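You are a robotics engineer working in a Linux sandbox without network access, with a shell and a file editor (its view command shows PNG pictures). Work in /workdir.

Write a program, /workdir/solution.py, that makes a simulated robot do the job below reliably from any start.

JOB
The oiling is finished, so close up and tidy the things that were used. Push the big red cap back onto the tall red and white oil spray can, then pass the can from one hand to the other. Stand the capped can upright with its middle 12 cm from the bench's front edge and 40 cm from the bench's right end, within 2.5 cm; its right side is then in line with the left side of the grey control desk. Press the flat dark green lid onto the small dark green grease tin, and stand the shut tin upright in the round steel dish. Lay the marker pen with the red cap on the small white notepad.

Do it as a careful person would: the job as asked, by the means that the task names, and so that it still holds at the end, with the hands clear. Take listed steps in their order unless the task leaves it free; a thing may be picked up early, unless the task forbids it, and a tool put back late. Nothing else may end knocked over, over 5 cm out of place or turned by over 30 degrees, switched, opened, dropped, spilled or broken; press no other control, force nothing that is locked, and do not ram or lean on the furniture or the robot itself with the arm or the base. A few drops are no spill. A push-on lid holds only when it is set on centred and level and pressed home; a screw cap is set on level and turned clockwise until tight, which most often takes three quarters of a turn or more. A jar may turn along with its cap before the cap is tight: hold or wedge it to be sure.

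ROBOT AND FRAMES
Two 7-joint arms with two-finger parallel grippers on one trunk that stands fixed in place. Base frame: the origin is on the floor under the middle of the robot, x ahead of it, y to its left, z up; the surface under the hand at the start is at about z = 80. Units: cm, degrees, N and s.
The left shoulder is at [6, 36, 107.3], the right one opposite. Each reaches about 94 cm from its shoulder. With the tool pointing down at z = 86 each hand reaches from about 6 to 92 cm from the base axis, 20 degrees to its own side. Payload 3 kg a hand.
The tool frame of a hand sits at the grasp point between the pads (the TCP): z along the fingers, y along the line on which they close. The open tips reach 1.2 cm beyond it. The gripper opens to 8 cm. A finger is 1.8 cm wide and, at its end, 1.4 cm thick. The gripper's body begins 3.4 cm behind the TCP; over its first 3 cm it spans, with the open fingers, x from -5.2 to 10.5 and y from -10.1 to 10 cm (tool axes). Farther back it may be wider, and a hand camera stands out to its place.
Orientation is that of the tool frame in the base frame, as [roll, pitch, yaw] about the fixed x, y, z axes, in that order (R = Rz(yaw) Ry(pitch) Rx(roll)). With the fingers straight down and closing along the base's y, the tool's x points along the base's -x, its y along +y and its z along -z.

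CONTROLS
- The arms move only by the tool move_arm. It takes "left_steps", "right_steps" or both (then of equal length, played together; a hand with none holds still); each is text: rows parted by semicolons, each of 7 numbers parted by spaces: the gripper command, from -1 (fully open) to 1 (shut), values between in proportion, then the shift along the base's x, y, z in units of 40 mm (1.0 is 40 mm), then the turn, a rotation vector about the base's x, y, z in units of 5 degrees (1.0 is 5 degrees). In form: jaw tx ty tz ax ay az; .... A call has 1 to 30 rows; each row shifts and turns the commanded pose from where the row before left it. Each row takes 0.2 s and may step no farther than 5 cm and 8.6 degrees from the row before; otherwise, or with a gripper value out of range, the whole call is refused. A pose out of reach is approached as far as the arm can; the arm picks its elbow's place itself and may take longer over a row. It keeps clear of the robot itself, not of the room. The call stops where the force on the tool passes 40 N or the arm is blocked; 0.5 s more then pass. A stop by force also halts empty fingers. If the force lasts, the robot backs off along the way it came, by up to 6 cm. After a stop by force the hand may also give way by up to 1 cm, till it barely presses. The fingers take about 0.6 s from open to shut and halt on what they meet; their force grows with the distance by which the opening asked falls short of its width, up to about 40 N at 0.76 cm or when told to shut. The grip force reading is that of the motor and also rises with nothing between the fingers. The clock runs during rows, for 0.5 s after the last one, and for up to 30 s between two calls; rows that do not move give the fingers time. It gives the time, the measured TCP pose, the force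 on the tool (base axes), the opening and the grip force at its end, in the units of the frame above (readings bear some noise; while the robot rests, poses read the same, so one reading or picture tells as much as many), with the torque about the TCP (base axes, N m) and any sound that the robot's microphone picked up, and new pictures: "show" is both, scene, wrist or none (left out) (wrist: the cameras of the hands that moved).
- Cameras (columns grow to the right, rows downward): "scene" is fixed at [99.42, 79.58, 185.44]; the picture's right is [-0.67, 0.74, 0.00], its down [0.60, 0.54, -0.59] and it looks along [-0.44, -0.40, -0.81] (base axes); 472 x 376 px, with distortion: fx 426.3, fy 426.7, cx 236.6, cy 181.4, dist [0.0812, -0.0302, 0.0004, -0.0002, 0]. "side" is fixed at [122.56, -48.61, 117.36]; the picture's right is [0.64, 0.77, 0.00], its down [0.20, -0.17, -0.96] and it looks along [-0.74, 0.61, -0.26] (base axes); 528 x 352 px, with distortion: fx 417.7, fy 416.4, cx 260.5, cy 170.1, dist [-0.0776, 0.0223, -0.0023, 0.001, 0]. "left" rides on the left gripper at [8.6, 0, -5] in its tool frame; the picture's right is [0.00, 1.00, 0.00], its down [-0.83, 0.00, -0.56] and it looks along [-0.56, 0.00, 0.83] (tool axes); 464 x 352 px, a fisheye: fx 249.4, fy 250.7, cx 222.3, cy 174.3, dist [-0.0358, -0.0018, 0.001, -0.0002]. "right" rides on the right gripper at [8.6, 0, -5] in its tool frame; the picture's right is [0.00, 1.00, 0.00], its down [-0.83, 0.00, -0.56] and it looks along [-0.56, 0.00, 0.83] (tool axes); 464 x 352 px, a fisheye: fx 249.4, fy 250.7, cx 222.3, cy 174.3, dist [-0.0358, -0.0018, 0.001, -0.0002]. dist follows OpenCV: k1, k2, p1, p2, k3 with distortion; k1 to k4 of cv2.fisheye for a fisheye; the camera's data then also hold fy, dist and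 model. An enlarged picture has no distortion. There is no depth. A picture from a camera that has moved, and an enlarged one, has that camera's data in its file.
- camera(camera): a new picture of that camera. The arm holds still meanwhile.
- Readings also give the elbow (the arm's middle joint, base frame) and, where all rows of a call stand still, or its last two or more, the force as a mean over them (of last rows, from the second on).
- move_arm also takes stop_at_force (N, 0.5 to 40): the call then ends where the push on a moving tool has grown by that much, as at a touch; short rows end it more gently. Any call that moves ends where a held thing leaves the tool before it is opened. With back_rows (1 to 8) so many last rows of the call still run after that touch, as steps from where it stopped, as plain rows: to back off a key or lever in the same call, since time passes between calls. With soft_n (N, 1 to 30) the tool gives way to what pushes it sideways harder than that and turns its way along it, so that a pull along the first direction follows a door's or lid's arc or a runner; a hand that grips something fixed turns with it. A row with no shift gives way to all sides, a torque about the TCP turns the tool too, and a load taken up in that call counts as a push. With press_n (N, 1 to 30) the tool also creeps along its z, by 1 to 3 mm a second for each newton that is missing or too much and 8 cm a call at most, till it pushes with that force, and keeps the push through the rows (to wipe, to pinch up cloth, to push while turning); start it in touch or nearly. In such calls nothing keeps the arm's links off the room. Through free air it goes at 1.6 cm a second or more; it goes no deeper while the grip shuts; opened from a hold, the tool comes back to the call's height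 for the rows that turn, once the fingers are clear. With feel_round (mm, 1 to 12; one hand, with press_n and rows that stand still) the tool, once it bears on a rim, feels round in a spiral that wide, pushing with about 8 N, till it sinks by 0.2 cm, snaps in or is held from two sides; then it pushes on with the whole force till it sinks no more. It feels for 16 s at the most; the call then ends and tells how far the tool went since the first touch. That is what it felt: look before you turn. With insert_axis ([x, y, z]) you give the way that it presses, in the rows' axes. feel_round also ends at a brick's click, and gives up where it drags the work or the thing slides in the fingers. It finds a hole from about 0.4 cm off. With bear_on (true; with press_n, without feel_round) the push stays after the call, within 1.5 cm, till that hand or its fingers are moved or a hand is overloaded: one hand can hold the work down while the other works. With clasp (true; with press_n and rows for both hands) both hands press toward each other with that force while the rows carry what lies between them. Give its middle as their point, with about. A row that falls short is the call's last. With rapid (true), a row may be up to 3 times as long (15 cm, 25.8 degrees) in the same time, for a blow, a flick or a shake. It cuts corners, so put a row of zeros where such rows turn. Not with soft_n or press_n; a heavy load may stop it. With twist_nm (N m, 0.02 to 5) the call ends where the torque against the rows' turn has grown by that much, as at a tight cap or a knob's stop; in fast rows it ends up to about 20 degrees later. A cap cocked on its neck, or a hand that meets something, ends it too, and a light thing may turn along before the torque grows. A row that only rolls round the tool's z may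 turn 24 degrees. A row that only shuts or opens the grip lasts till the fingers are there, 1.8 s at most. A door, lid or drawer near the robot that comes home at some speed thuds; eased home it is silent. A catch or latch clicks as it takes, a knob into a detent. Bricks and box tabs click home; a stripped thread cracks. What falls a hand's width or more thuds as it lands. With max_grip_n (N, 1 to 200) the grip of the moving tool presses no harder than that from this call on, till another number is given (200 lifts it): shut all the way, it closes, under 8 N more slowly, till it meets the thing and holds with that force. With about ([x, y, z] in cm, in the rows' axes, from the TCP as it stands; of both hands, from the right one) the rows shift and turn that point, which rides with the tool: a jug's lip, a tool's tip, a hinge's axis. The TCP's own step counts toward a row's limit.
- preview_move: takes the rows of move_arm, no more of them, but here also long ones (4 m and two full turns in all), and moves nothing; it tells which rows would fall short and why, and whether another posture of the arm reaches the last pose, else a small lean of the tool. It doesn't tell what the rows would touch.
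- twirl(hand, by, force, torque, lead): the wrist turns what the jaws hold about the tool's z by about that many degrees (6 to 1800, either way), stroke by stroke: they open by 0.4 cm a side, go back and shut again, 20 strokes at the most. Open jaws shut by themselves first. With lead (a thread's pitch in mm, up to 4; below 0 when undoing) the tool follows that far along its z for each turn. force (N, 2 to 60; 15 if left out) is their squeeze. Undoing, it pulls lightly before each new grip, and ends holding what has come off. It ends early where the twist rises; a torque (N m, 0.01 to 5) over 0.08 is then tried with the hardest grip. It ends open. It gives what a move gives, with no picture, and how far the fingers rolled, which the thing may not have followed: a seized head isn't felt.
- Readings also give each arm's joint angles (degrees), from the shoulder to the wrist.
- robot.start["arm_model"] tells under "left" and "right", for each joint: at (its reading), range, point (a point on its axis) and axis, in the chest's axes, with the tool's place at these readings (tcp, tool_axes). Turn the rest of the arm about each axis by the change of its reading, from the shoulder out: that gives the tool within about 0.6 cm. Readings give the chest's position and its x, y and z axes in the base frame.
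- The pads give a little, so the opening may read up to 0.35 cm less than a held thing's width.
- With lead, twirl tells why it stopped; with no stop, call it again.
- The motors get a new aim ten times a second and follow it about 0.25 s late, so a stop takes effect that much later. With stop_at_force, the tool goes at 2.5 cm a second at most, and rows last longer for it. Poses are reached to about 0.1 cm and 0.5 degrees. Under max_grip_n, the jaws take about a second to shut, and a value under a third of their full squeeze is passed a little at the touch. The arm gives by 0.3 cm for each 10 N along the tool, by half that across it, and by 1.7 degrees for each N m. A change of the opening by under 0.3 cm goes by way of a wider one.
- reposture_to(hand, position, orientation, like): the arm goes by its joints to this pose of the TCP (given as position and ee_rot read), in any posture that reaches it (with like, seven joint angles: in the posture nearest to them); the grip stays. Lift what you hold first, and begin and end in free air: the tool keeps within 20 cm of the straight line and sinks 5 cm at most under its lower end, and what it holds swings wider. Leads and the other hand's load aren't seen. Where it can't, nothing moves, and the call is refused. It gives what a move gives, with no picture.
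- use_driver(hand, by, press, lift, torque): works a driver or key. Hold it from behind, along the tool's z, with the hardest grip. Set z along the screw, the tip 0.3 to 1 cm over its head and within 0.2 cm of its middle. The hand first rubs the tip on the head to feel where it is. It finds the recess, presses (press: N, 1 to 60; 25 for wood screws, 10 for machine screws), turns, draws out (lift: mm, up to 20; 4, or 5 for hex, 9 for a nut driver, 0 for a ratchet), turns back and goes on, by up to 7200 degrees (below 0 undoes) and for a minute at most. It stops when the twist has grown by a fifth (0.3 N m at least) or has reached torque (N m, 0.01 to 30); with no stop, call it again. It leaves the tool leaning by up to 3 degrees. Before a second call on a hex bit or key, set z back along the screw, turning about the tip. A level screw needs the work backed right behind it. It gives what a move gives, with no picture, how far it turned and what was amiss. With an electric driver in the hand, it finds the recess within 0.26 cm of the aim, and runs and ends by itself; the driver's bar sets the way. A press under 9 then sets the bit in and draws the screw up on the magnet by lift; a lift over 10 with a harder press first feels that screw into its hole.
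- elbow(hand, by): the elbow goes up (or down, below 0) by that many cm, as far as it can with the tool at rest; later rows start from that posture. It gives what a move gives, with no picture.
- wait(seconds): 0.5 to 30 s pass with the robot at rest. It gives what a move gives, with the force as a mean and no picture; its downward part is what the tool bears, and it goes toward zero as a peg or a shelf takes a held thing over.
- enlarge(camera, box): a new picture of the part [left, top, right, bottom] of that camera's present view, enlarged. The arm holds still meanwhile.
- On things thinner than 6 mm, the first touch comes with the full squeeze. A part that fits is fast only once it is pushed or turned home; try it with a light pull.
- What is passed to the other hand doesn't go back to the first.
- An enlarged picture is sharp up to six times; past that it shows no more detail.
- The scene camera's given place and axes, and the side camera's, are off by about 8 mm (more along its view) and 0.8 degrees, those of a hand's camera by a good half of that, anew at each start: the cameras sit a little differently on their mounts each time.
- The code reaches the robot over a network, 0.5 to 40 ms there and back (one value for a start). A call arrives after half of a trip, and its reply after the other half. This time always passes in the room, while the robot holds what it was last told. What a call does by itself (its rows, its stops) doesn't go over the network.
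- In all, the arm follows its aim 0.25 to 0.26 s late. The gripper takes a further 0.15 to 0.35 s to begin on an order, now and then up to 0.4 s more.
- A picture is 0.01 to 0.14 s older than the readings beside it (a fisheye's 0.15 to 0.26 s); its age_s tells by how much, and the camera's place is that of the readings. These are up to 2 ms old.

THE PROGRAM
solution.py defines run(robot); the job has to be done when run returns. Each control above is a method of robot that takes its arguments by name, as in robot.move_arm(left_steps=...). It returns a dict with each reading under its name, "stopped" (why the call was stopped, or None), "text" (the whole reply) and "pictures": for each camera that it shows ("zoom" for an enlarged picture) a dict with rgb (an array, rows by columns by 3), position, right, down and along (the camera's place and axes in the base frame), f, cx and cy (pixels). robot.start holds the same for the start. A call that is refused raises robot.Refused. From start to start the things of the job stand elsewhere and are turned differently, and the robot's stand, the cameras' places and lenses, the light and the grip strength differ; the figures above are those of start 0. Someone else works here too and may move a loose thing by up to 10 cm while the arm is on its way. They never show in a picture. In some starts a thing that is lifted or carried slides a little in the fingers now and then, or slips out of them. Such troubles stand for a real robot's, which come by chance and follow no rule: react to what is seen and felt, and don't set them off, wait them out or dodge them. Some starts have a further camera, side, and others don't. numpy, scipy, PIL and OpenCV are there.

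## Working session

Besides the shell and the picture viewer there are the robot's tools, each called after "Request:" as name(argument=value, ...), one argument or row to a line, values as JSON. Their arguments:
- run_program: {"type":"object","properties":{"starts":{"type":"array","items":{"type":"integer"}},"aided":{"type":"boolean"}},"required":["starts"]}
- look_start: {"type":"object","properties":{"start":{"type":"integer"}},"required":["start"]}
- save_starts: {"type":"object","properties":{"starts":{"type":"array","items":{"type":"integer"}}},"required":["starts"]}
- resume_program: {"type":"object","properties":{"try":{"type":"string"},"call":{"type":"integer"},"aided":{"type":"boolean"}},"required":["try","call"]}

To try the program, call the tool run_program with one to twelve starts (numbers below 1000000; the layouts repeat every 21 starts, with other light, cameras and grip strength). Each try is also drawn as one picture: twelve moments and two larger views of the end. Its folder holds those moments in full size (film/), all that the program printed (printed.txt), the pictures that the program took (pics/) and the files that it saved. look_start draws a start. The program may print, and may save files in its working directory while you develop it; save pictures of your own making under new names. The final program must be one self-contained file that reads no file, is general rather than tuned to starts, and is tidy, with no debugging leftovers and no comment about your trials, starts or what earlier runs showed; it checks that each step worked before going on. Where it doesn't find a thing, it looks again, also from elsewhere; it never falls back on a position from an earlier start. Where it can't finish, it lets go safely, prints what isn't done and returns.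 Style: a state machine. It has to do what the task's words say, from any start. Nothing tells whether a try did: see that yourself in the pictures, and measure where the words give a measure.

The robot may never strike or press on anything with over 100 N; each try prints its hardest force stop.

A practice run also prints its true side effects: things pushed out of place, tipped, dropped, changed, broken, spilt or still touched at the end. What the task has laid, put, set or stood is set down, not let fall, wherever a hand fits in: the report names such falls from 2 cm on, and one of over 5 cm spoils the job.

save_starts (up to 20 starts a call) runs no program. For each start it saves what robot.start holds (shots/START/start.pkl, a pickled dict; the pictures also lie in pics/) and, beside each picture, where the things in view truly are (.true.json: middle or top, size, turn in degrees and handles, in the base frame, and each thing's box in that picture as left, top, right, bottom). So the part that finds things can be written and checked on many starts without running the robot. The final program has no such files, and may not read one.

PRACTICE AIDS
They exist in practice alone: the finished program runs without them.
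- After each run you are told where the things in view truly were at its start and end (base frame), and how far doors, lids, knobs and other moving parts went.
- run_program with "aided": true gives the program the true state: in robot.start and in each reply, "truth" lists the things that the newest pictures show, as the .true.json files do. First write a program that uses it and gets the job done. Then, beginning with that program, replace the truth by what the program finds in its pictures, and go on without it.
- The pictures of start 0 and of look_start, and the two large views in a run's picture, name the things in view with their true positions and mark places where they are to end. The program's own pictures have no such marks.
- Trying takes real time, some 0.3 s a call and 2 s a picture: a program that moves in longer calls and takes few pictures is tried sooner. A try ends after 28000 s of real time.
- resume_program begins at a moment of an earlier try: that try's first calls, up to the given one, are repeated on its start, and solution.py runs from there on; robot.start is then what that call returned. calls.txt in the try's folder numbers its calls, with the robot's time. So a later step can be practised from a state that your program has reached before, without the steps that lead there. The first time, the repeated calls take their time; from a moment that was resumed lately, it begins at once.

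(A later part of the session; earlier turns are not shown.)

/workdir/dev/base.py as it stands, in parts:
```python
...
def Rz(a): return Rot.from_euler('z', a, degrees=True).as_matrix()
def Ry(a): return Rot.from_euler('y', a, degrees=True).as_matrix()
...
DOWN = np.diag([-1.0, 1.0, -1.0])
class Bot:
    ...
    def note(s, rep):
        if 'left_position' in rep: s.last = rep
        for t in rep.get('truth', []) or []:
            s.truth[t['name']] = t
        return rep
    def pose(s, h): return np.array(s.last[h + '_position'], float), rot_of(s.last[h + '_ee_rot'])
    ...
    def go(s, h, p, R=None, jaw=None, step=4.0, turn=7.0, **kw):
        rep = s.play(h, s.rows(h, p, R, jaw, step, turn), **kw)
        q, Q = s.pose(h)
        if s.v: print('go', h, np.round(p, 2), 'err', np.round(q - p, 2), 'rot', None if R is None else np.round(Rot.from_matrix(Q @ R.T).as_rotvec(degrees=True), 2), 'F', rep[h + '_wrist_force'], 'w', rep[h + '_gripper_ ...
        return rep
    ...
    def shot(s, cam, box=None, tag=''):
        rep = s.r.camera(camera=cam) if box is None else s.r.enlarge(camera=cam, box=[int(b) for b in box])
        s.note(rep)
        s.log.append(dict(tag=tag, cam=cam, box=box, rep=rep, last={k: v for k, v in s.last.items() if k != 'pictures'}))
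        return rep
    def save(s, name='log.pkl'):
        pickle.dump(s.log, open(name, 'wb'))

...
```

Request:
run_program(
  starts=[0,21,42,63,84,105],
  aided=true,
)

```text
start 0: the program ran to its end; ended at 32 s after 33 calls; force stops 0; side effects: grease tin/lid is still touched; picture: runs/005_start0/film.png
truly, at the start (base frame, cm): penetrating oil can middle [66.2, 23.0, 88.1], turned -90.0 degrees; front of the bench top [58.2, 35.0, 80.0], turned -90.0 degrees; grease tin middle [68.1, 5.5, 82.5], turned 39.0 degrees; parts dish top [52.3, 11.7, 81.4], turned -176.0 degrees; marker pen middle [68.0, -21.0, 80.9], turned -90.0 degrees; pad of test records middle [55.6, -15.9, 80.4], turned 87.0 degrees; grease tin lid middle [67.0, -7.0, 80.5], turned -90.0 degrees; end cap middle [81.7, -15.6, 82.9], turned -90.0 degrees; end cap middle [81.5, -20.6, 82.9], turned -50.0 degrees; steel parts dish middle [52.3, 11.7, 82.1], turned -176.0 degrees; end cap middle [81.7, -25.6, 82.9], turned -10.0 degrees; finished cylinder middle [81.7, -15.6, 81.5], turned -90.0 degrees; tray of finished cylinders middle [79.2, -20.5, 80.6], turned -90.0 degrees; finished cylinder middle [81.5, -20.6, 81.5], turned -50.0 degrees; lid middle [65.0, 35.0, 82.3], turned -90.0 degrees; finished cylinder middle [81.7, -25.6, 81.5], turned -10.0 degrees
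truly, at the end (base frame, cm): penetrating oil can middle [66.2, 23.0, 88.1], turned -90.0 degrees; front of the bench top [58.2, 35.0, 80.0], turned -90.0 degrees; grease tin middle [68.1, 5.5, 82.5], turned 38.0 degrees; parts dish top [52.3, 11.7, 81.4], turned -176.0 degrees; marker pen middle [68.0, -21.0, 80.9], turned -90.0 degrees; pad of test records middle [55.6, -15.9, 80.4], turned 87.0 degrees; grease tin lid middle [67.9, 5.9, 87.0], turned -90.0 degrees; steel parts dish middle [52.3, 11.7, 82.1], turned -176.0 degrees; end cap middle [81.7, -15.6, 82.9], turned -90.0 degrees; finished cylinder middle [81.7, -15.6, 81.5], turned -90.0 degrees; upper coils middle [92.0, 21.4, 92.9], slid to 0.0 (shut 0.0, open 0.8); lid middle [65.0, 35.0, 82.3], turned -90.0 degrees; tray of finished cylinders middle [79.2, -20.5, 80.6], turned -90.0 degrees; spring feeder slide middle [92.0, 22.6, 82.6], slid to 0.0 (shut 0.0, open 6.6); end cap middle [81.5, -20.6, 82.9], turned -50.0 degrees; finished cylinder middle [81.5, -20.6, 81.5], turned -50.0 degrees
truly, parts that move: upper coils slides from 0 (shut) to 8 (open) mm: 0 at the start, 0 to 0 on the way, 0 at the end; spring feeder slide slides from 0 (shut) to 66 (open) mm: 0 at the start, 0 to 0 on the way, 0 at the end
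CASE 0.4 90 0
fine 4 [-0.06  0.06  0.1 ] [-0. -0.  0.]
EXTRA {'stopped in row 9 (right hand)': "the force on the tool changed by as much as was asked; the commanded pose now lies on the row's line, as far along as the tool got"}
STOP stopped in row 9 (right hand): the force on the tool changed by as much as was asked; the 
touch [66.92 -7.02 81.22] [0.8, -0.2, 0.3]
fine 4 [-0.04 -0.03 -0.03] [-0. -0.  0.]
grip right 1 4.58 39.4 [0.0, -0.3, 0.3] 16.4
[68.22  5.47 88.98] ([68.3, 5.5, 88.1], 0) ([68.1, 5.5, 82.5], 0)
fine 3 [ 0.03 -0.01  0.03] [-0. -0.  0.]
([68.1, 5.9, 85.9], 0) ([68.1, 5.5, 82.5], 0)
EXTRA {'stopped in row 6 (right hand)': "the force on the tool changed by as much as was asked; the commanded pose now lies on the row's line, as far along as the tool got"}
STOP stopped in row 6 (right hand): the force on the tool changed by as much as was asked; the 
touch [68.04  5.85 86.32] [0.2, 0.7, 0.1]
([68.1, 5.9, 85.5], 0) ([68.1, 5.5, 82.5], 0)
p10 [68.11  5.9  86.3 ] [-1.7, -1.5, 9.6]
pressed [68.21  5.99 86.28] [-2.4, -1.3, 21.8] [-0.21, 0.09, -0.01] 28.3
([68.2, 6.0, 85.4], 0) ([68.2, 5.5, 82.5], 0)
[67.94, 5.91, 87.87] [-1.1, 1.3, 0.4]
END ([67.9, 5.9, 87.0], 1) ([68.1, 5.5, 82.5], 0)

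start 21: the program ran to its end; ended at 36 s after 28 calls; force stops 0; side effects: grease tin/lid is still touched; picture: runs/005_start21/film.png
truly, at the start (base frame, cm): penetrating oil can middle [66.2, 23.0, 88.1], turned -90.0 degrees; front of the bench top [58.2, 35.0, 80.0], turned -90.0 degrees; grease tin middle [68.1, 5.5, 82.5], turned 39.0 degrees; parts dish top [52.3, 11.7, 81.4], turned -176.0 degrees; marker pen middle [68.0, -21.0, 80.9], turned -90.0 degrees; pad of test records middle [55.6, -15.9, 80.4], turned 87.0 degrees; lid middle [65.0, 35.0, 82.3], turned -90.0 degrees; grease tin lid middle [67.0, -7.0, 80.5], turned -90.0 degrees; end cap middle [81.7, -15.6, 82.9], turned -90.0 degrees; end cap middle [81.5, -20.6, 82.9], turned -50.0 degrees; steel parts dish middle [52.3, 11.7, 82.1], turned -176.0 degrees; finished cylinder middle [81.7, -15.6, 81.5], turned -90.0 degrees; tray of finished cylinders middle [79.2, -20.5, 80.6], turned -90.0 degrees; end cap middle [81.7, -25.6, 82.9], turned -10.0 degrees; finished cylinder middle [81.5, -20.6, 81.5], turned -50.0 degrees; finished cylinder middle [81.7, -25.6, 81.5], turned -10.0 degrees
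truly, at the end (base frame, cm): penetrating oil can middle [66.2, 23.0, 88.1], turned -90.0 degrees; front of the bench top [58.2, 35.0, 80.0], turned -90.0 degrees; grease tin middle [67.8, 5.5, 85.5], turned 39.0 degrees; parts dish top [52.3, 11.7, 81.4], turned -176.0 degrees; marker pen middle [68.0, -21.0, 80.9], turned -90.0 degrees; pad of test records middle [55.6, -15.9, 80.4], turned 87.0 degrees; grease tin lid middle [67.8, 5.5, 87.8], turned -90.0 degrees; steel parts dish middle [52.3, 11.7, 82.1], turned -176.0 degrees; end cap middle [81.7, -15.6, 82.9], turned -90.0 degrees; finished cylinder middle [81.7, -15.6, 81.5], turned -90.0 degrees; tray of finished cylinders middle [79.2, -20.5, 80.6], turned -90.0 degrees; end cap middle [81.5, -20.6, 82.9], turned -50.0 degrees; spring feeder slide middle [92.0, 22.6, 82.6], slid to 0.0 (shut 0.0, open 6.6); lid middle [65.0, 35.0, 82.3], turned -90.0 degrees; finished cylinder middle [81.5, -20.6, 81.5], turned -50.0 degrees; end cap middle [81.7, -25.6, 82.9], turned -10.0 degrees
truly, parts that move: spring feeder slide slides from 0 (shut) to 66 (open) mm: 0 at the start, 0 to 0 on the way, 0 at the end
CASE 0.2 0 1
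fine 4 [ 0.01 -0.01 -0.02] [0.  0.1 0. ]
EXTRA {'stopped in row 9 (right hand)': "the force on the tool changed by as much as was asked; the commanded pose now lies on the row's line, as far along as the tool got"}
STOP stopped in row 9 (right hand): the force on the tool changed by as much as was asked; the 
touch [66.96 -7.01 81.21] [-0.1, 0.3, 0.1]
fine 2 [ 0.04  0.   -0.02] [-0.  -0.4  0. ]
grip right 1 4.58 39.3 [1.4, 0.2, -0.2] 16.6
[68.23  5.43 88.95] ([68.2, 5.4, 88.1], 0) ([68.1, 5.5, 82.5], 0)
fine 1 [-0.03 -0.01 -0.01] [ 0.  -0.1 -0. ]
([68.2, 5.5, 85.8], 0) ([68.1, 5.5, 82.5], 0)
EXTRA {'stopped in row 4 (right hand)': "the force on the tool changed by as much as was asked; the commanded pose now lies on the row's line, as far along as the tool got"}
STOP stopped in row 4 (right hand): the force on the tool changed by as much as was asked; the 
touch [68.39  5.51 86.34] [-0.1, 0.3, 0.2]
([68.3, 5.5, 85.5], 0) ([68.1, 5.5, 82.5], 0)
EXTRA {'the right tool went since the first touch': [-0.56, -0.05, -0.66], 'heard': 'snap', 'stopped in row 10 (right hand)': 'it sank and bears again, or is held from two sides; the commanded pose is now the measured one'}
STOP stopped in row 10 (right hand): it sank and bears again, or is held from two sides; the co
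pressed [67.83  5.49 85.65] [-1.0, -0.3, 1.4] [-0.01, -0.03, 0.03] 32.0
([67.8, 5.5, 84.8], 0) ([67.8, 5.5, 82.5], 0)
[67.91, 5.52, 88.62] [0.1, -0.3, -1.6]
END ([67.8, 5.5, 87.8], 1) ([67.8, 5.5, 85.5], 1)

start 42: the program ran to its end; ended at 29 s after 28 calls; force stops 0; side effects: grease tin/lid is still touched; picture: runs/005_start42/film.png
truly, at the start (base frame, cm): penetrating oil can middle [66.2, 23.0, 88.1], turned -90.0 degrees; front of the bench top [58.2, 35.0, 80.0], turned -90.0 degrees; grease tin middle [68.1, 5.5, 82.5], turned 39.0 degrees; parts dish top [52.3, 11.7, 81.4], turned -176.0 degrees; marker pen middle [68.0, -21.0, 80.9], turned -90.0 degrees; pad of test records middle [55.6, -15.9, 80.4], turned 87.0 degrees; steel parts dish middle [52.3, 11.7, 82.1], turned -176.0 degrees; lid middle [65.0, 35.0, 82.3], turned -90.0 degrees; grease tin lid middle [67.0, -7.0, 80.5], turned -90.0 degrees
truly, at the end (base frame, cm): penetrating oil can middle [66.2, 23.0, 88.1], turned -90.0 degrees; front of the bench top [58.2, 35.0, 80.0], turned -90.0 degrees; grease tin middle [68.1, 5.4, 82.5], turned 40.0 degrees; parts dish top [52.3, 11.7, 81.4], turned -176.0 degrees; marker pen middle [68.0, -21.0, 80.9], turned -90.0 degrees; pad of test records middle [55.6, -15.9, 80.4], turned 87.0 degrees; grease tin lid middle [68.3, 5.4, 87.0], turned -90.0 degrees; steel parts dish middle [52.3, 11.7, 82.1], turned -176.0 degrees; end cap middle [81.7, -15.7, 82.9], turned -90.0 degrees; finished cylinder middle [81.7, -15.7, 81.5], turned -90.0 degrees; upper coils middle [92.0, 21.3, 92.9], slid to 0.0 (shut 0.0, open 0.8); tray of finished cylinders middle [79.2, -20.5, 80.6], turned -90.0 degrees; end cap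 middle [81.5, -20.6, 82.9], turned -50.0 degrees; spring feeder slide middle [92.0, 22.5, 82.6], slid to 0.0 (shut 0.0, open 6.6); finished cylinder middle [81.5, -20.6, 81.5], turned -50.0 degrees; lid middle [65.0, 35.0, 82.3], turned -90.0 degrees
truly, parts that move: upper coils slides from 0 (shut) to 8 (open) mm: 0 at the start, 0 to 0 on the way, 0 at the end; spring feeder slide slides from 0 (shut) to 66 (open) mm: 0 at the start, 0 to 0 on the way, 0 at the end
CASE 0.2 0 0
fine 1 [ 0.02 -0.02  0.03] [ 0. -0. -0.]
EXTRA {'stopped in row 9 (right hand)': "the force on the tool changed by as much as was asked; the commanded pose now lies on the row's line, as far along as the tool got"}
STOP stopped in row 9 (right hand): the force on the tool changed by as much as was asked; the 
touch [66.99 -6.9  81.22] [0.2, 0.3, 0.1]
fine 2 [-0.02 -0.04 -0.03] [ 0. -0. -0.]
grip right 1 4.58 39.8 [1.2, 0.9, -0.3] 12.5
[68.28  5.45 89.02] ([68.3, 5.5, 88.1], 0) ([68.1, 5.5, 82.5], 0)
fine 4 [-0.03 -0.03 -0.02] [ 0. -0. -0.]
([68.3, 5.4, 85.9], 0) ([68.1, 5.5, 82.5], 0)
EXTRA {'stopped in row 4 (right hand)': "the force on the tool changed by as much as was asked; the commanded pose now lies on the row's line, as far along as the tool got"}
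STOP stopped in row 4 (right hand): the force on the tool changed by as much as was asked; the 
touch [68.23  5.4  86.32] [-0.7, -0.3, -0.1]
([68.3, 5.4, 85.5], 0) ([68.1, 5.5, 82.5], 0)
p10 [68.34  5.46 86.26] [-1.3, -1.1, 10.5]
pressed [68.49  5.51 86.19] [-3.1, -3.2, 21.0] [0.21, 0.18, -0.02] 25.0
([68.5, 5.5, 85.3], 5) ([68.2, 5.6, 82.5], 1)
[68.27, 5.39, 87.89] [0.4, -0.1, -0.4]
END ([68.3, 5.4, 87.0], 5) ([68.1, 5.4, 82.5], 0)

start 63: the program ran to its end; ended at 28 s after 26 calls; force stops 0; side effects: grease tin/lid is still touched; picture: runs/005_start63/film.png
truly, at the start (base frame, cm): penetrating oil can middle [66.2, 23.0, 88.1], turned -90.0 degrees; front of the bench top [58.2, 35.0, 80.0], turned -90.0 degrees; grease tin middle [68.1, 5.5, 82.5], turned 39.0 degrees; parts dish top [52.3, 11.7, 81.4], turned -176.0 degrees; marker pen middle [68.0, -21.0, 80.9], turned -90.0 degrees; pad of test records middle [55.6, -15.9, 80.4], turned 87.0 degrees; grease tin lid middle [67.0, -7.0, 80.5], turned -90.0 degrees; steel parts dish middle [52.3, 11.7, 82.1], turned -176.0 degrees; lid middle [65.0, 35.0, 82.3], turned -90.0 degrees; end cap middle [81.5, -20.6, 82.9], turned -50.0 degrees; tray of finished cylinders middle [79.2, -20.5, 80.6], turned -90.0 degrees; end cap middle [81.7, -25.7, 82.9], turned -10.0 degrees; end cap middle [81.7, -15.7, 82.9], turned -90.0 degrees; finished cylinder middle [81.5, -20.6, 81.5], turned -50.0 degrees; finished cylinder middle [81.7, -25.7, 81.5], turned -10.0 degrees; finished cylinder middle [81.7, -15.7, 81.5], turned -90.0 degrees
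truly, at the end (base frame, cm): penetrating oil can middle [66.2, 23.0, 88.1], turned -90.0 degrees; front of the bench top [58.2, 35.0, 80.0], turned -90.0 degrees; grease tin middle [68.0, 5.4, 82.5], turned 38.0 degrees; parts dish top [52.3, 11.7, 81.4], turned -176.0 degrees; marker pen middle [68.0, -21.0, 80.9], turned -90.0 degrees; pad of test records middle [55.6, -15.9, 80.4], turned 87.0 degrees; grease tin lid middle [68.0, 5.7, 87.1], turned -90.0 degrees; steel parts dish middle [52.3, 11.7, 82.1], turned -176.0 degrees; end cap middle [81.7, -15.7, 82.9], turned -90.0 degrees; finished cylinder middle [81.7, -15.7, 81.5], turned -90.0 degrees; tray of finished cylinders middle [79.2, -20.5, 80.6], turned -90.0 degrees; spring feeder slide middle [92.0, 22.5, 82.6], slid to 0.0 (shut 0.0, open 6.6); end cap middle [81.5, -20.6, 82.9], turned -50.0 degrees; lid middle [65.0, 35.0, 82.3], turned -90.0 degrees; finished cylinder middle [81.5, -20.6, 81.5], turned -50.0 degrees; end cap middle [81.7, -25.7, 82.9], turned -10.0 degrees
truly, parts that move: spring feeder slide slides from 0 (shut) to 66 (open) mm: 0 at the start, 0 to 0 on the way, 0 at the end
CASE 0.2 90 0
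fine 0 [-0.02  0.    0.01] [0. 0. 0.]
EXTRA {'stopped in row 9 (right hand)': "the force on the tool changed by as much as was asked; the commanded pose now lies on the row's line, as far along as the tool got"}
STOP stopped in row 9 (right hand): the force on the tool changed by as much as was asked; the 
touch [67.   -7.02 81.24] [0.8, -0.6, 0.1]
fine 4 [ 0.03  0.03 -0.02] [0. 0. 0.]
grip right 1 4.56 36.1 [-0.1, 0.0, 0.5] 13.6
[68.21  5.37 88.95] ([68.2, 5.4, 88.1], 0) ([68.1, 5.5, 82.5], 0)
fine 1 [ 0.    0.   -0.02] [0. 0. 0.]
([68.1, 5.7, 85.8], 0) ([68.1, 5.5, 82.5], 0)
EXTRA {'stopped in row 5 (right hand)': "the force on the tool changed by as much as was asked; the commanded pose now lies on the row's line, as far along as the tool got"}
STOP stopped in row 5 (right hand): the force on the tool changed by as much as was asked; the 
touch [68.11  5.66 86.35] [0.9, -0.6, -0.5]
([68.1, 5.7, 85.5], 0) ([68.1, 5.5, 82.5], 0)
p10 [68.16  5.69 86.33] [-0.2, -1.5, 10.5]
pressed [68.26  5.78 86.29] [-3.9, -4.5, 21.5] [-0.43, 0.06, -0.02] 24.1
([68.2, 5.8, 85.4], 0) ([68.2, 5.6, 82.5], 0)
[68.08, 5.67, 87.99] [0.2, -0.9, -0.7]
END ([68.0, 5.7, 87.1], 1) ([68.0, 5.4, 82.5], 0)

start 84: the program ran to its end; ended at 43 s after 30 calls; force stops 0; side effects: grease tin/lid is still touched; picture: runs/005_start84/film.png
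truly, at the start (base frame, cm): penetrating oil can middle [66.2, 23.0, 88.1], turned -90.0 degrees; front of the bench top [58.2, 35.0, 80.0], turned -90.0 degrees; grease tin middle [68.1, 5.5, 82.5], turned 39.0 degrees; parts dish top [52.3, 11.7, 81.4], turned -176.0 degrees; marker pen middle [68.0, -21.0, 80.9], turned -90.0 degrees; pad of test records middle [55.6, -15.9, 80.4], turned 87.0 degrees; grease tin lid middle [67.0, -7.0, 80.5], turned -90.0 degrees; end cap middle [81.7, -15.7, 82.9], turned -90.0 degrees; end cap middle [81.5, -20.6, 82.9], turned -50.0 degrees; end cap middle [81.7, -25.7, 82.9], turned -10.0 degrees; tray of finished cylinders middle [79.2, -20.5, 80.6], turned -90.0 degrees; finished cylinder middle [81.7, -15.7, 81.5], turned -90.0 degrees; finished cylinder middle [81.5, -20.6, 81.5], turned -50.0 degrees; steel parts dish middle [52.3, 11.7, 82.1], turned -176.0 degrees; finished cylinder middle [81.7, -25.7, 81.5], turned -10.0 degrees; lid middle [65.0, 35.0, 82.3], turned -90.0 degrees
truly, at the end (base frame, cm): penetrating oil can middle [66.2, 23.0, 88.1], turned -90.0 degrees; front of the bench top [58.2, 35.0, 80.0], turned -90.0 degrees; grease tin middle [67.9, 5.0, 82.5], turned 38.0 degrees; parts dish top [52.3, 11.7, 81.4], turned -176.0 degrees; marker pen middle [68.0, -21.0, 80.9], turned -90.0 degrees; pad of test records middle [55.6, -15.9, 80.4], turned 87.0 degrees; grease tin lid middle [67.6, 5.3, 87.9], turned -90.0 degrees; steel parts dish middle [52.3, 11.7, 82.1], turned -176.0 degrees; end cap middle [81.7, -15.7, 82.9], turned -90.0 degrees; finished cylinder middle [81.7, -15.7, 81.5], turned -90.0 degrees; tray of finished cylinders middle [79.2, -20.5, 80.6], turned -90.0 degrees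; end cap middle [81.5, -20.6, 82.9], turned -50.0 degrees; finished cylinder middle [81.5, -20.6, 81.5], turned -50.0 degrees; lid middle [65.0, 35.0, 82.3], turned -90.0 degrees; spring feeder slide middle [92.0, 22.5, 82.6], slid to 0.0 (shut 0.0, open 6.6); end cap middle [81.7, -25.7, 82.9], turned -10.0 degrees
truly, parts that move: spring feeder slide slides from 0 (shut) to 66 (open) mm: 0 at the start, 0 to 0 on the way, 0 at the end
CASE 0.3 90 1
fine 4 [0.   0.09 0.  ] [ 0. -0. -0.]
EXTRA {'stopped in row 9 (right hand)': "the force on the tool changed by as much as was asked; the commanded pose now lies on the row's line, as far along as the tool got"}
STOP stopped in row 9 (right hand): the force on the tool changed by as much as was asked; the 
touch [67.11 -7.04 81.24] [-0.4, 0.3, -0.7]
fine 0 [-0.01  0.01 -0.04] [ 0. -0. -0.]
grip right 1 4.57 39.5 [-0.1, -0.1, 0.5] 13.4
[68.03  5.46 88.95] ([68.1, 5.5, 88.0], 0) ([68.1, 5.5, 82.5], 0)
fine 4 [ 0.07 -0.04 -0.02] [ 0. -0. -0.]
([68.1, 5.7, 85.9], 0) ([68.1, 5.5, 82.5], 0)
EXTRA {'stopped in row 5 (right hand)': "the force on the tool changed by as much as was asked; the commanded pose now lies on the row's line, as far along as the tool got"}
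STOP stopped in row 5 (right hand): the force on the tool changed by as much as was asked; the 
touch [68.03  5.78 86.34] [0.9, -0.5, 0.2]
([68.1, 5.8, 85.5], 0) ([68.1, 5.5, 82.5], 0)
EXTRA {'the right tool went since the first touch': [-0.27, -0.52, 0.0]}
pressed [67.85  5.28 86.31] [1.6, -0.1, 7.6] [-0.1, -0.01, -0.01] 38.8
([67.9, 5.3, 85.4], 0) ([67.9, 5.0, 82.5], 0)
[67.6, 5.32, 88.71] [-0.4, 0.0, -0.1]
END ([67.6, 5.3, 87.9], 0) ([67.9, 5.0, 82.5], 0)

start 105: the program ran to its end; ended at 28 s after 26 calls; force stops 0; side effects: grease tin/lid is still touched; picture: runs/005_start105/film.png
truly, at the start (base frame, cm): penetrating oil can middle [66.2, 23.0, 88.1], turned -90.0 degrees; front of the bench top [58.2, 35.0, 80.0], turned -90.0 degrees; grease tin middle [68.1, 5.5, 82.5], turned 39.0 degrees; parts dish top [52.3, 11.7, 81.4], turned -176.0 degrees; marker pen middle [68.0, -21.0, 80.9], turned -90.0 degrees; pad of test records middle [55.6, -15.9, 80.4], turned 87.0 degrees; steel parts dish middle [52.3, 11.7, 82.1], turned -176.0 degrees; lid middle [65.0, 35.0, 82.3], turned -90.0 degrees; end cap middle [81.7, -25.7, 82.9], turned -10.0 degrees; end cap middle [81.5, -20.6, 82.9], turned -50.0 degrees; end cap middle [81.7, -15.7, 82.9], turned -90.0 degrees; finished cylinder middle [81.7, -25.7, 81.5], turned -10.0 degrees; finished cylinder middle [81.5, -20.6, 81.5], turned -50.0 degrees; tray of finished cylinders middle [79.2, -20.5, 80.6], turned -90.0 degrees; grease tin lid middle [67.0, -7.0, 80.5], turned -90.0 degrees; finished cylinder middle [81.7, -15.7, 81.5], turned -90.0 degrees
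truly, at the end (base frame, cm): penetrating oil can middle [66.2, 23.0, 88.1], turned -90.0 degrees; front of the bench top [58.2, 35.0, 80.0], turned -90.0 degrees; grease tin middle [68.1, 5.5, 82.5], turned 38.0 degrees; parts dish top [52.3, 11.7, 81.4], turned -176.0 degrees; marker pen middle [68.0, -21.0, 80.9], turned -90.0 degrees; pad of test records middle [55.6, -15.9, 80.4], turned 87.0 degrees; grease tin lid middle [68.2, 5.7, 87.1], turned -90.0 degrees; steel parts dish middle [52.3, 11.7, 82.1], turned -176.0 degrees; end cap middle [81.7, -15.7, 82.9], turned -90.0 degrees; finished cylinder middle [81.7, -15.7, 81.5], turned -90.0 degrees; tray of finished cylinders middle [79.2, -20.5, 80.6], turned -90.0 degrees; spring feeder slide middle [92.0, 22.5, 82.6], slid to 0.0 (shut 0.0, open 6.6); lid middle [65.0, 35.0, 82.3], turned -90.0 degrees; end cap middle [81.5, -20.6, 82.9], turned -50.0 degrees; finished cylinder middle [81.5, -20.6, 81.5], turned -50.0 degrees; end cap middle [81.7, -25.7, 82.9], turned -10.0 degrees
truly, parts that move: spring feeder slide slides from 0 (shut) to 66 (open) mm: 0 at the start, 0 to 0 on the way, 0 at the end
CASE 0.2 90 0
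fine 2 [-0.01  0.01 -0.05] [-0. -0.  0.]
EXTRA {'stopped in row 9 (right hand)': "the force on the tool changed by as much as was asked; the commanded pose now lies on the row's line, as far along as the tool got"}
STOP stopped in row 9 (right hand): the force on the tool changed by as much as was asked; the 
touch [66.97 -7.03 81.23] [0.1, 0.1, -0.1]
fine 2 [-0.04  0.   -0.01] [-0. -0.  0.]
grip right 1 4.59 28.5 [0.2, 0.3, -0.7] 13.3
[68.18  5.4  89.17] ([68.2, 5.4, 88.3], 0) ([68.1, 5.5, 82.5], 0)
fine 1 [0.01 0.02 0.02] [-0. -0.  0.]
([68.2, 5.7, 85.9], 0) ([68.1, 5.5, 82.5], 0)
EXTRA {'stopped in row 5 (right hand)': "the force on the tool changed by as much as was asked; the commanded pose now lies on the row's line, as far along as the tool got"}
STOP stopped in row 5 (right hand): the force on the tool changed by as much as was asked; the 
touch [68.09  5.72 86.34] [-0.5, 0.5, 1.3]
([68.1, 5.7, 85.5], 0) ([68.1, 5.5, 82.5], 0)
p10 [68.16  5.77 86.34] [-1.9, -1.6, 10.0]
pressed [68.28  5.88 86.29] [-3.4, -1.8, 21.6] [-0.3, 0.02, -0.03] 23.7
([68.3, 5.9, 85.4], 0) ([68.2, 5.6, 82.5], 0)
[68.13, 5.76, 87.94] [0.3, -0.4, 0.7]
END ([68.2, 5.7, 87.1], 0) ([68.1, 5.5, 82.5], 0)
```

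```bash
cd /workdir; for d in $(ls -d runs/* | tail -6); do echo $d; cat $d/printed.txt | cut -c1-330; done
```

```text
runs/005_start0
CASE 0.4 90 0
fine 4 [-0.06  0.06  0.1 ] [-0. -0.  0.]
EXTRA {'stopped in row 9 (right hand)': "the force on the tool changed by as much as was asked; the commanded pose now lies on the row's line, as far along as the tool got"}
STOP stopped in row 9 (right hand): the force on the tool changed by as much as was asked; the 
touch [66.92 -7.02 81.22] [0.8, -0.2, 0.3]
fine 4 [-0.04 -0.03 -0.03] [-0. -0.  0.]
grip right 1 4.58 39.4 [0.0, -0.3, 0.3] 16.4
[68.22  5.47 88.98] ([68.3, 5.5, 88.1], 0) ([68.1, 5.5, 82.5], 0)
fine 3 [ 0.03 -0.01  0.03] [-0. -0.  0.]
([68.1, 5.9, 85.9], 0) ([68.1, 5.5, 82.5], 0)
EXTRA {'stopped in row 6 (right hand)': "the force on the tool changed by as much as was asked; the commanded pose now lies on the row's line, as far along as the tool got"}
STOP stopped in row 6 (right hand): the force on the tool changed by as much as was asked; the 
touch [68.04  5.85 86.32] [0.2, 0.7, 0.1]
([68.1, 5.9, 85.5], 0) ([68.1, 5.5, 82.5], 0)
p10 [68.11  5.9  86.3 ] [-1.7, -1.5, 9.6]
pressed [68.21  5.99 86.28] [-2.4, -1.3, 21.8] [-0.21, 0.09, -0.01] 28.3
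([68.2, 6.0, 85.4], 0) ([68.2, 5.5, 82.5], 0)
[67.94, 5.91, 87.87] [-1.1, 1.3, 0.4]
END ([67.9, 5.9, 87.0], 1) ([68.1, 5.5, 82.5], 0)
runs/005_start105
CASE 0.2 90 0
fine 2 [-0.01  0.01 -0.05] [-0. -0.  0.]
EXTRA {'stopped in row 9 (right hand)': "the force on the tool changed by as much as was asked; the commanded pose now lies on the row's line, as far along as the tool got"}
STOP stopped in row 9 (right hand): the force on the tool changed by as much as was asked; the 
touch [66.97 -7.03 81.23] [0.1, 0.1, -0.1]
fine 2 [-0.04  0.   -0.01] [-0. -0.  0.]
grip right 1 4.59 28.5 [0.2, 0.3, -0.7] 13.3
[68.18  5.4  89.17] ([68.2, 5.4, 88.3], 0) ([68.1, 5.5, 82.5], 0)
fine 1 [0.01 0.02 0.02] [-0. -0.  0.]
([68.2, 5.7, 85.9], 0) ([68.1, 5.5, 82.5], 0)
EXTRA {'stopped in row 5 (right hand)': "the force on the tool changed by as much as was asked; the commanded pose now lies on the row's line, as far along as the tool got"}
STOP stopped in row 5 (right hand): the force on the tool changed by as much as was asked; the 
touch [68.09  5.72 86.34] [-0.5, 0.5, 1.3]
([68.1, 5.7, 85.5], 0) ([68.1, 5.5, 82.5], 0)
p10 [68.16  5.77 86.34] [-1.9, -1.6, 10.0]
pressed [68.28  5.88 86.29] [-3.4, -1.8, 21.6] [-0.3, 0.02, -0.03] 23.7
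([68.3, 5.9, 85.4], 0) ([68.2, 5.6, 82.5], 0)
[68.13, 5.76, 87.94] [0.3, -0.4, 0.7]
END ([68.2, 5.7, 87.1], 0) ([68.1, 5.5, 82.5], 0)
runs/005_start21
CASE 0.2 0 1
fine 4 [ 0.01 -0.01 -0.02] [0.  0.1 0. ]
EXTRA {'stopped in row 9 (right hand)': "the force on the tool changed by as much as was asked; the commanded pose now lies on the row's line, as far along as the tool got"}
STOP stopped in row 9 (right hand): the force on the tool changed by as much as was asked; the 
touch [66.96 -7.01 81.21] [-0.1, 0.3, 0.1]
fine 2 [ 0.04  0.   -0.02] [-0.  -0.4  0. ]
grip right 1 4.58 39.3 [1.4, 0.2, -0.2] 16.6
[68.23  5.43 88.95] ([68.2, 5.4, 88.1], 0) ([68.1, 5.5, 82.5], 0)
fine 1 [-0.03 -0.01 -0.01] [ 0.  -0.1 -0. ]
([68.2, 5.5, 85.8], 0) ([68.1, 5.5, 82.5], 0)
EXTRA {'stopped in row 4 (right hand)': "the force on the tool changed by as much as was asked; the commanded pose now lies on the row's line, as far along as the tool got"}
STOP stopped in row 4 (right hand): the force on the tool changed by as much as was asked; the 
touch [68.39  5.51 86.34] [-0.1, 0.3, 0.2]
([68.3, 5.5, 85.5], 0) ([68.1, 5.5, 82.5], 0)
EXTRA {'the right tool went since the first touch': [-0.56, -0.05, -0.66], 'heard': 'snap', 'stopped in row 10 (right hand)': 'it sank and bears again, or is held from two sides; the commanded pose is now the measured one'}
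STOP stopped in row 10 (right hand): it sank and bears again, or is held from two sides; the co
pressed [67.83  5.49 85.65] [-1.0, -0.3, 1.4] [-0.01, -0.03, 0.03] 32.0
([67.8, 5.5, 84.8], 0) ([67.8, 5.5, 82.5], 0)
[67.91, 5.52, 88.62] [0.1, -0.3, -1.6]
END ([67.8, 5.5, 87.8], 1) ([67.8, 5.5, 85.5], 1)
runs/005_start42
CASE 0.2 0 0
fine 1 [ 0.02 -0.02  0.03] [ 0. -0. -0.]
EXTRA {'stopped in row 9 (right hand)': "the force on the tool changed by as much as was asked; the commanded pose now lies on the row's line, as far along as the tool got"}
STOP stopped in row 9 (right hand): the force on the tool changed by as much as was asked; the 
touch [66.99 -6.9  81.22] [0.2, 0.3, 0.1]
fine 2 [-0.02 -0.04 -0.03] [ 0. -0. -0.]
grip right 1 4.58 39.8 [1.2, 0.9, -0.3] 12.5
[68.28  5.45 89.02] ([68.3, 5.5, 88.1], 0) ([68.1, 5.5, 82.5], 0)
fine 4 [-0.03 -0.03 -0.02] [ 0. -0. -0.]
([68.3, 5.4, 85.9], 0) ([68.1, 5.5, 82.5], 0)
EXTRA {'stopped in row 4 (right hand)': "the force on the tool changed by as much as was asked; the commanded pose now lies on the row's line, as far along as the tool got"}
STOP stopped in row 4 (right hand): the force on the tool changed by as much as was asked; the 
touch [68.23  5.4  86.32] [-0.7, -0.3, -0.1]
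([68.3, 5.4, 85.5], 0) ([68.1, 5.5, 82.5], 0)
p10 [68.34  5.46 86.26] [-1.3, -1.1, 10.5]
pressed [68.49  5.51 86.19] [-3.1, -3.2, 21.0] [0.21, 0.18, -0.02] 25.0
([68.5, 5.5, 85.3], 5) ([68.2, 5.6, 82.5], 1)
[68.27, 5.39, 87.89] [0.4, -0.1, -0.4]
END ([68.3, 5.4, 87.0], 5) ([68.1, 5.4, 82.5], 0)
runs/005_start63
CASE 0.2 90 0
fine 0 [-0.02  0.    0.01] [0. 0. 0.]
EXTRA {'stopped in row 9 (right hand)': "the force on the tool changed by as much as was asked; the commanded pose now lies on the row's line, as far along as the tool got"}
STOP stopped in row 9 (right hand): the force on the tool changed by as much as was asked; the 
touch [67.   -7.02 81.24] [0.8, -0.6, 0.1]
fine 4 [ 0.03  0.03 -0.02] [0. 0. 0.]
grip right 1 4.56 36.1 [-0.1, 0.0, 0.5] 13.6
[68.21  5.37 88.95] ([68.2, 5.4, 88.1], 0) ([68.1, 5.5, 82.5], 0)
fine 1 [ 0.    0.   -0.02] [0. 0. 0.]
([68.1, 5.7, 85.8], 0) ([68.1, 5.5, 82.5], 0)
EXTRA {'stopped in row 5 (right hand)': "the force on the tool changed by as much as was asked; the commanded pose now lies on the row's line, as far along as the tool got"}
STOP stopped in row 5 (right hand): the force on the tool changed by as much as was asked; the 
touch [68.11  5.66 86.35] [0.9, -0.6, -0.5]
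([68.1, 5.7, 85.5], 0) ([68.1, 5.5, 82.5], 0)
p10 [68.16  5.69 86.33] [-0.2, -1.5, 10.5]
pressed [68.26  5.78 86.29] [-3.9, -4.5, 21.5] [-0.43, 0.06, -0.02] 24.1
([68.2, 5.8, 85.4], 0) ([68.2, 5.6, 82.5], 0)
[68.08, 5.67, 87.99] [0.2, -0.9, -0.7]
END ([68.0, 5.7, 87.1], 1) ([68.0, 5.4, 82.5], 0)
runs/005_start84
CASE 0.3 90 1
fine 4 [0.   0.09 0.  ] [ 0. -0. -0.]
EXTRA {'stopped in row 9 (right hand)': "the force on the tool changed by as much as was asked; the commanded pose now lies on the row's line, as far along as the tool got"}
STOP stopped in row 9 (right hand): the force on the tool changed by as much as was asked; the 
touch [67.11 -7.04 81.24] [-0.4, 0.3, -0.7]
fine 0 [-0.01  0.01 -0.04] [ 0. -0. -0.]
grip right 1 4.57 39.5 [-0.1, -0.1, 0.5] 13.4
[68.03  5.46 88.95] ([68.1, 5.5, 88.0], 0) ([68.1, 5.5, 82.5], 0)
fine 4 [ 0.07 -0.04 -0.02] [ 0. -0. -0.]
([68.1, 5.7, 85.9], 0) ([68.1, 5.5, 82.5], 0)
EXTRA {'stopped in row 5 (right hand)': "the force on the tool changed by as much as was asked; the commanded pose now lies on the row's line, as far along as the tool got"}
STOP stopped in row 5 (right hand): the force on the tool changed by as much as was asked; the 
touch [68.03  5.78 86.34] [0.9, -0.5, 0.2]
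([68.1, 5.8, 85.5], 0) ([68.1, 5.5, 82.5], 0)
EXTRA {'the right tool went since the first touch': [-0.27, -0.52, 0.0]}
pressed [67.85  5.28 86.31] [1.6, -0.1, 7.6] [-0.1, -0.01, -0.01] 38.8
([67.9, 5.3, 85.4], 0) ([67.9, 5.0, 82.5], 0)
[67.6, 5.32, 88.71] [-0.4, 0.0, -0.1]
END ([67.6, 5.3, 87.9], 0) ([67.9, 5.0, 82.5], 0)
```

```bash
cd /workdir; cat dev/base.py > solution.py; cat >> solution.py <<'E'

import cv2
def px(pic, P):
    d=np.array(P)-pic['position']; c=np.array([d@pic['right'],d@pic['down'],d@pic['along']])
    r=np.hypot(c[0],c[1]); th=np.arctan2(r,c[2]); k=pic['dist']
    td=th*(1+k[0]*th**2+k[1]*th**4+k[2]*th**6+k[3]*th**8)
    return np.array([pic['f']*td*c[0]/r+pic['cx'],pic['fy']*td*c[1]/r+pic['cy']])
def look(c, yaw, pitch, d):
    R=Rz(yaw)@Ry(pitch)@DOWN
    al=R@np.array([-0.5616,0,0.8274]); cam=np.array(c)-d*al
    return cam-R@np.array([8.6,0,-5]),R
def run(robot):
    b = Bot(robot); b.v=False
    b.go('left',[45,42,122],DOWN)
    for h,c,sg in (('right',[68,-15,80],1),('left',[68,25,80],-1)):
        for yaw,pitch,d in ((0,22,44),(55,20,38),(50,-5,44),(0,-8,46),(-50,-5,44),(-55,20,38),(0,34,36)):
            p,R=look(c,yaw,pitch,d)
            b.go(h,p,R); b.note(robot.wait(seconds=0.5))
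            q,Q=b.pose(h)
            if np.linalg.norm(q-p)>0.6: print('short',h,yaw,pitch,p,q)
            r=b.shot(h,tag='cal'); b.shot(h,[100,10,345,235],tag='calz')
        names=('grease tin lid','grease tin','marker pen','pad of test records') if h=='right' else ('lid','penetrating oil can','steel parts dish')
        for n in names:
            if n not in b.truth: continue
            t=b.truth[n]; c=np.array(t['centre'])
            p=np.array([min(c[0],72),c[1],104 if h=='left' else 100]); 
            b.go(h,p,DOWN); b.note(robot.wait(seconds=0.5))
            r=b.shot(h,tag='near '+n); pic=r['pictures'][h]
            u=px(pic,c); rad=250*(np.linalg.norm(t['size'])/2+1)/np.linalg.norm(c-pic['position'])
            b.shot(h,[max(0,u[0]-rad),max(0,u[1]-rad),min(463,u[0]+rad),min(351,u[1]+rad)],tag='zoom '+n)
        b.go(h,[45,-42*sg,122],DOWN)
    b.save()
E
```

```text
(no output)
```

Request:
run_program(
  starts=[1,8,12,11],
  aided=true,
)

```text
start 1: the program ran to its end; ended at 67 s after 87 calls; force stops 0; side effects: none; picture: runs/006_start1/film.png
truly, at the start (base frame, cm): penetrating oil can middle [76.2, 18.0, 88.1], turned -90.0 degrees; front of the bench top [68.2, 30.0, 80.0], turned -90.0 degrees; grease tin middle [74.0, -4.4, 82.5], turned 156.0 degrees; parts dish top [63.3, 11.2, 81.4], turned -98.0 degrees; marker pen middle [78.0, -26.0, 80.9], turned -90.0 degrees; pad of test records middle [61.7, -21.4, 80.4], turned 86.0 degrees; grease tin lid middle [77.0, -12.0, 80.5], turned -90.0 degrees; steel parts dish middle [63.3, 11.2, 82.1], turned -98.0 degrees; lid middle [75.0, 30.0, 82.3], turned -90.0 degrees; tray of finished cylinders middle [89.2, -25.5, 80.6], turned -90.0 degrees; end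 cap middle [91.5, -25.6, 82.9], turned -50.0 degrees
truly, at the end (base frame, cm): penetrating oil can middle [76.2, 18.0, 88.1], turned -90.0 degrees; front of the bench top [68.2, 30.0, 80.0], turned -90.0 degrees; grease tin middle [74.0, -4.4, 82.5], turned 156.0 degrees; parts dish top [63.3, 11.2, 81.4], turned -98.0 degrees; marker pen middle [78.0, -26.0, 80.9], turned -90.0 degrees; pad of test records middle [61.7, -21.4, 80.4], turned 86.0 degrees
truly, parts that move: spring feeder slide slides from 0 (shut) to 66 (open) mm: 0 at the start, 0 to 0 on the way, 0 at the end; upper coils slides from 0 (shut) to 8 (open) mm: 0 at the start, 0 to 0 on the way, 0 at the end
EXTRA {'right hand out of reach, approached as far as the arm can': 'row 7 (row 7: the arm is stretched; short by 0.9 cm and 6.0 degrees)'}
short right 0 34 [ 72.22895208 -15.         107.04533636] [ 70.09 -14.19 107.86]
EXTRA {'left hand out of reach, approached as far as the arm can': 'row 7 (row 7: the arm is stretched; short by 0.4 cm and 2.0 degrees)'}
short left 0 34 [ 72.22895208  25.         107.04533636] [ 70.62  25.6  107.54]

start 8: the program ran to its end; ended at 69 s after 87 calls; force stops 0; side effects: none; picture: runs/006_start8/film.png
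truly, at the start (base frame, cm): penetrating oil can middle [70.3, 19.4, 88.1], turned -54.0 degrees; front of the bench top [58.2, 35.0, 80.0], turned -90.0 degrees; grease tin middle [68.8, 2.7, 82.5], turned -113.0 degrees; parts dish top [52.4, 14.9, 81.4], turned 108.0 degrees; marker pen middle [64.8, -19.0, 80.9], turned 155.0 degrees; pad of test records middle [49.4, -19.8, 80.4], turned -170.0 degrees; grease tin lid middle [67.0, -7.0, 80.5], turned -90.0 degrees; lid middle [65.0, 35.0, 82.3], turned -90.0 degrees; end cap middle [81.7, -15.6, 82.9], turned -90.0 degrees; end cap middle [81.5, -20.6, 82.9], turned -50.0 degrees; tray of finished cylinders middle [79.2, -20.5, 80.6], turned -90.0 degrees; finished cylinder middle [81.7, -15.6, 81.5], turned -90.0 degrees; end cap middle [81.7, -25.6, 82.9], turned -10.0 degrees; finished cylinder middle [81.5, -20.6, 81.5], turned -50.0 degrees; steel parts dish middle [52.4, 14.9, 82.1], turned 108.0 degrees; finished cylinder middle [81.7, -25.6, 81.5], turned -10.0 degrees
truly, at the end (base frame, cm): penetrating oil can middle [70.3, 19.4, 88.1], turned -54.0 degrees; front of the bench top [58.2, 35.0, 80.0], turned -90.0 degrees; grease tin middle [68.8, 2.7, 82.5], turned -113.0 degrees; parts dish top [52.4, 14.9, 81.4], turned 108.0 degrees; marker pen middle [64.8, -19.0, 80.9], turned 155.0 degrees; pad of test records middle [49.4, -19.8, 80.4], turned -170.0 degrees
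truly, parts that move: upper coils slides from 0 (shut) to 8 (open) mm: 0 at the start, 0 to 0 on the way, 0 at the end; spring feeder slide slides from 0 (shut) to 66 (open) mm: 0 at the start, 0 to 0 on the way, 0 at the end
EXTRA {'right hand out of reach, approached as far as the arm can': 'row 7 (row 7: the arm is stretched; short by 0.8 cm and 6.0 degrees)'}
short right 0 34 [ 72.22895208 -15.         107.04533636] [ 70.22 -14.17 107.81]
EXTRA {'left hand out of reach, approached as far as the arm can': 'row 7 (row 7: the arm is stretched; short by 0.4 cm and 3.0 degrees)'}
short left 0 34 [ 72.22895208  25.         107.04533636] [ 70.6   25.6  107.73]

start 12: the program ran to its end; ended at 75 s after 87 calls; force stops 0; side effects: none; picture: runs/006_start12/film.png
truly, at the start (base frame, cm): penetrating oil can middle [75.7, 25.4, 88.1], turned 79.0 degrees; front of the bench top [63.2, 40.0, 80.0], turned -90.0 degrees; grease tin middle [52.7, 0.8, 82.5], turned 6.0 degrees; parts dish top [56.2, 21.3, 81.4], turned -32.0 degrees; marker pen middle [70.0, -6.9, 80.9], turned -178.0 degrees; pad of test records middle [55.9, -13.1, 80.4], turned -77.0 degrees; steel parts dish middle [56.2, 21.3, 82.1], turned -32.0 degrees; grease tin lid middle [72.0, -2.0, 80.5], turned -90.0 degrees; lid middle [70.0, 40.0, 82.3], turned -90.0 degrees
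truly, at the end (base frame, cm): penetrating oil can middle [75.7, 25.4, 88.1], turned 79.0 degrees; front of the bench top [63.2, 40.0, 80.0], turned -90.0 degrees; grease tin middle [52.7, 0.8, 82.5], turned 6.0 degrees; parts dish top [56.2, 21.3, 81.4], turned -32.0 degrees; marker pen middle [70.0, -6.9, 80.9], turned -178.0 degrees; pad of test records middle [55.9, -13.1, 80.4], turned -77.0 degrees
truly, parts that move: upper coils slides from 0 (shut) to 8 (open) mm: 0 at the start, 0 to 0 on the way, 0 at the end; spring feeder slide slides from 0 (shut) to 66 (open) mm: 0 at the start, 0 to 0 on the way, 0 at the end
EXTRA {'right hand out of reach, approached as far as the arm can': 'row 7 (row 7: the arm is stretched; short by 0.8 cm and 6.0 degrees)'}
short right 0 34 [ 72.22895208 -15.         107.04533636] [ 70.21 -14.18 107.84]
EXTRA {'left hand out of reach, approached as far as the arm can': 'row 7 (row 7: the arm is stretched; short by 0.3 cm and 2.0 degrees)'}
short left 0 34 [ 72.22895208  25.         107.04533636] [ 70.53  25.57 107.63]

start 11: the program ran to its end; ended at 69 s after 87 calls; force stops 0; side effects: none; picture: runs/006_start11/film.png
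truly, at the start (base frame, cm): penetrating oil can middle [76.2, 23.0, 88.1], turned -90.0 degrees; front of the bench top [68.2, 35.0, 80.0], turned -90.0 degrees; grease tin middle [81.7, 1.8, 82.5], turned -152.0 degrees; parts dish top [66.2, 12.0, 81.4], turned -90.0 degrees; marker pen middle [74.3, -20.3, 80.9], turned 97.0 degrees; pad of test records middle [59.9, -21.5, 80.4], turned -138.0 degrees; grease tin lid middle [77.0, -7.0, 80.5], turned -90.0 degrees; lid middle [75.0, 35.0, 82.3], turned -90.0 degrees; steel parts dish middle [66.2, 12.0, 82.1], turned -90.0 degrees
truly, at the end (base frame, cm): penetrating oil can middle [76.2, 23.0, 88.1], turned -90.0 degrees; front of the bench top [68.2, 35.0, 80.0], turned -90.0 degrees; grease tin middle [81.7, 1.8, 82.5], turned -152.0 degrees; parts dish top [66.2, 12.0, 81.4], turned -90.0 degrees; marker pen middle [74.3, -20.3, 80.9], turned 97.0 degrees; pad of test records middle [59.9, -21.5, 80.4], turned -138.0 degrees
truly, parts that move: upper coils slides from 0 (shut) to 8 (open) mm: 0 at the start, 0 to 0 on the way, 0 at the end; spring feeder slide slides from 0 (shut) to 66 (open) mm: 0 at the start, 0 to 0 on the way, 0 at the end
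EXTRA {'right hand out of reach, approached as far as the arm can': 'row 7 (row 7: the arm is stretched; short by 0.9 cm and 6.0 degrees)'}
short right 0 34 [ 72.22895208 -15.         107.04533636] [ 70.25 -14.2  107.72]
EXTRA {'left hand out of reach, approached as far as the arm can': 'row 7 (row 7: the arm is stretched; short by 0.4 cm and 3.0 degrees)'}
short left 0 34 [ 72.22895208  25.         107.04533636] [ 70.64  25.75 107.75]
```

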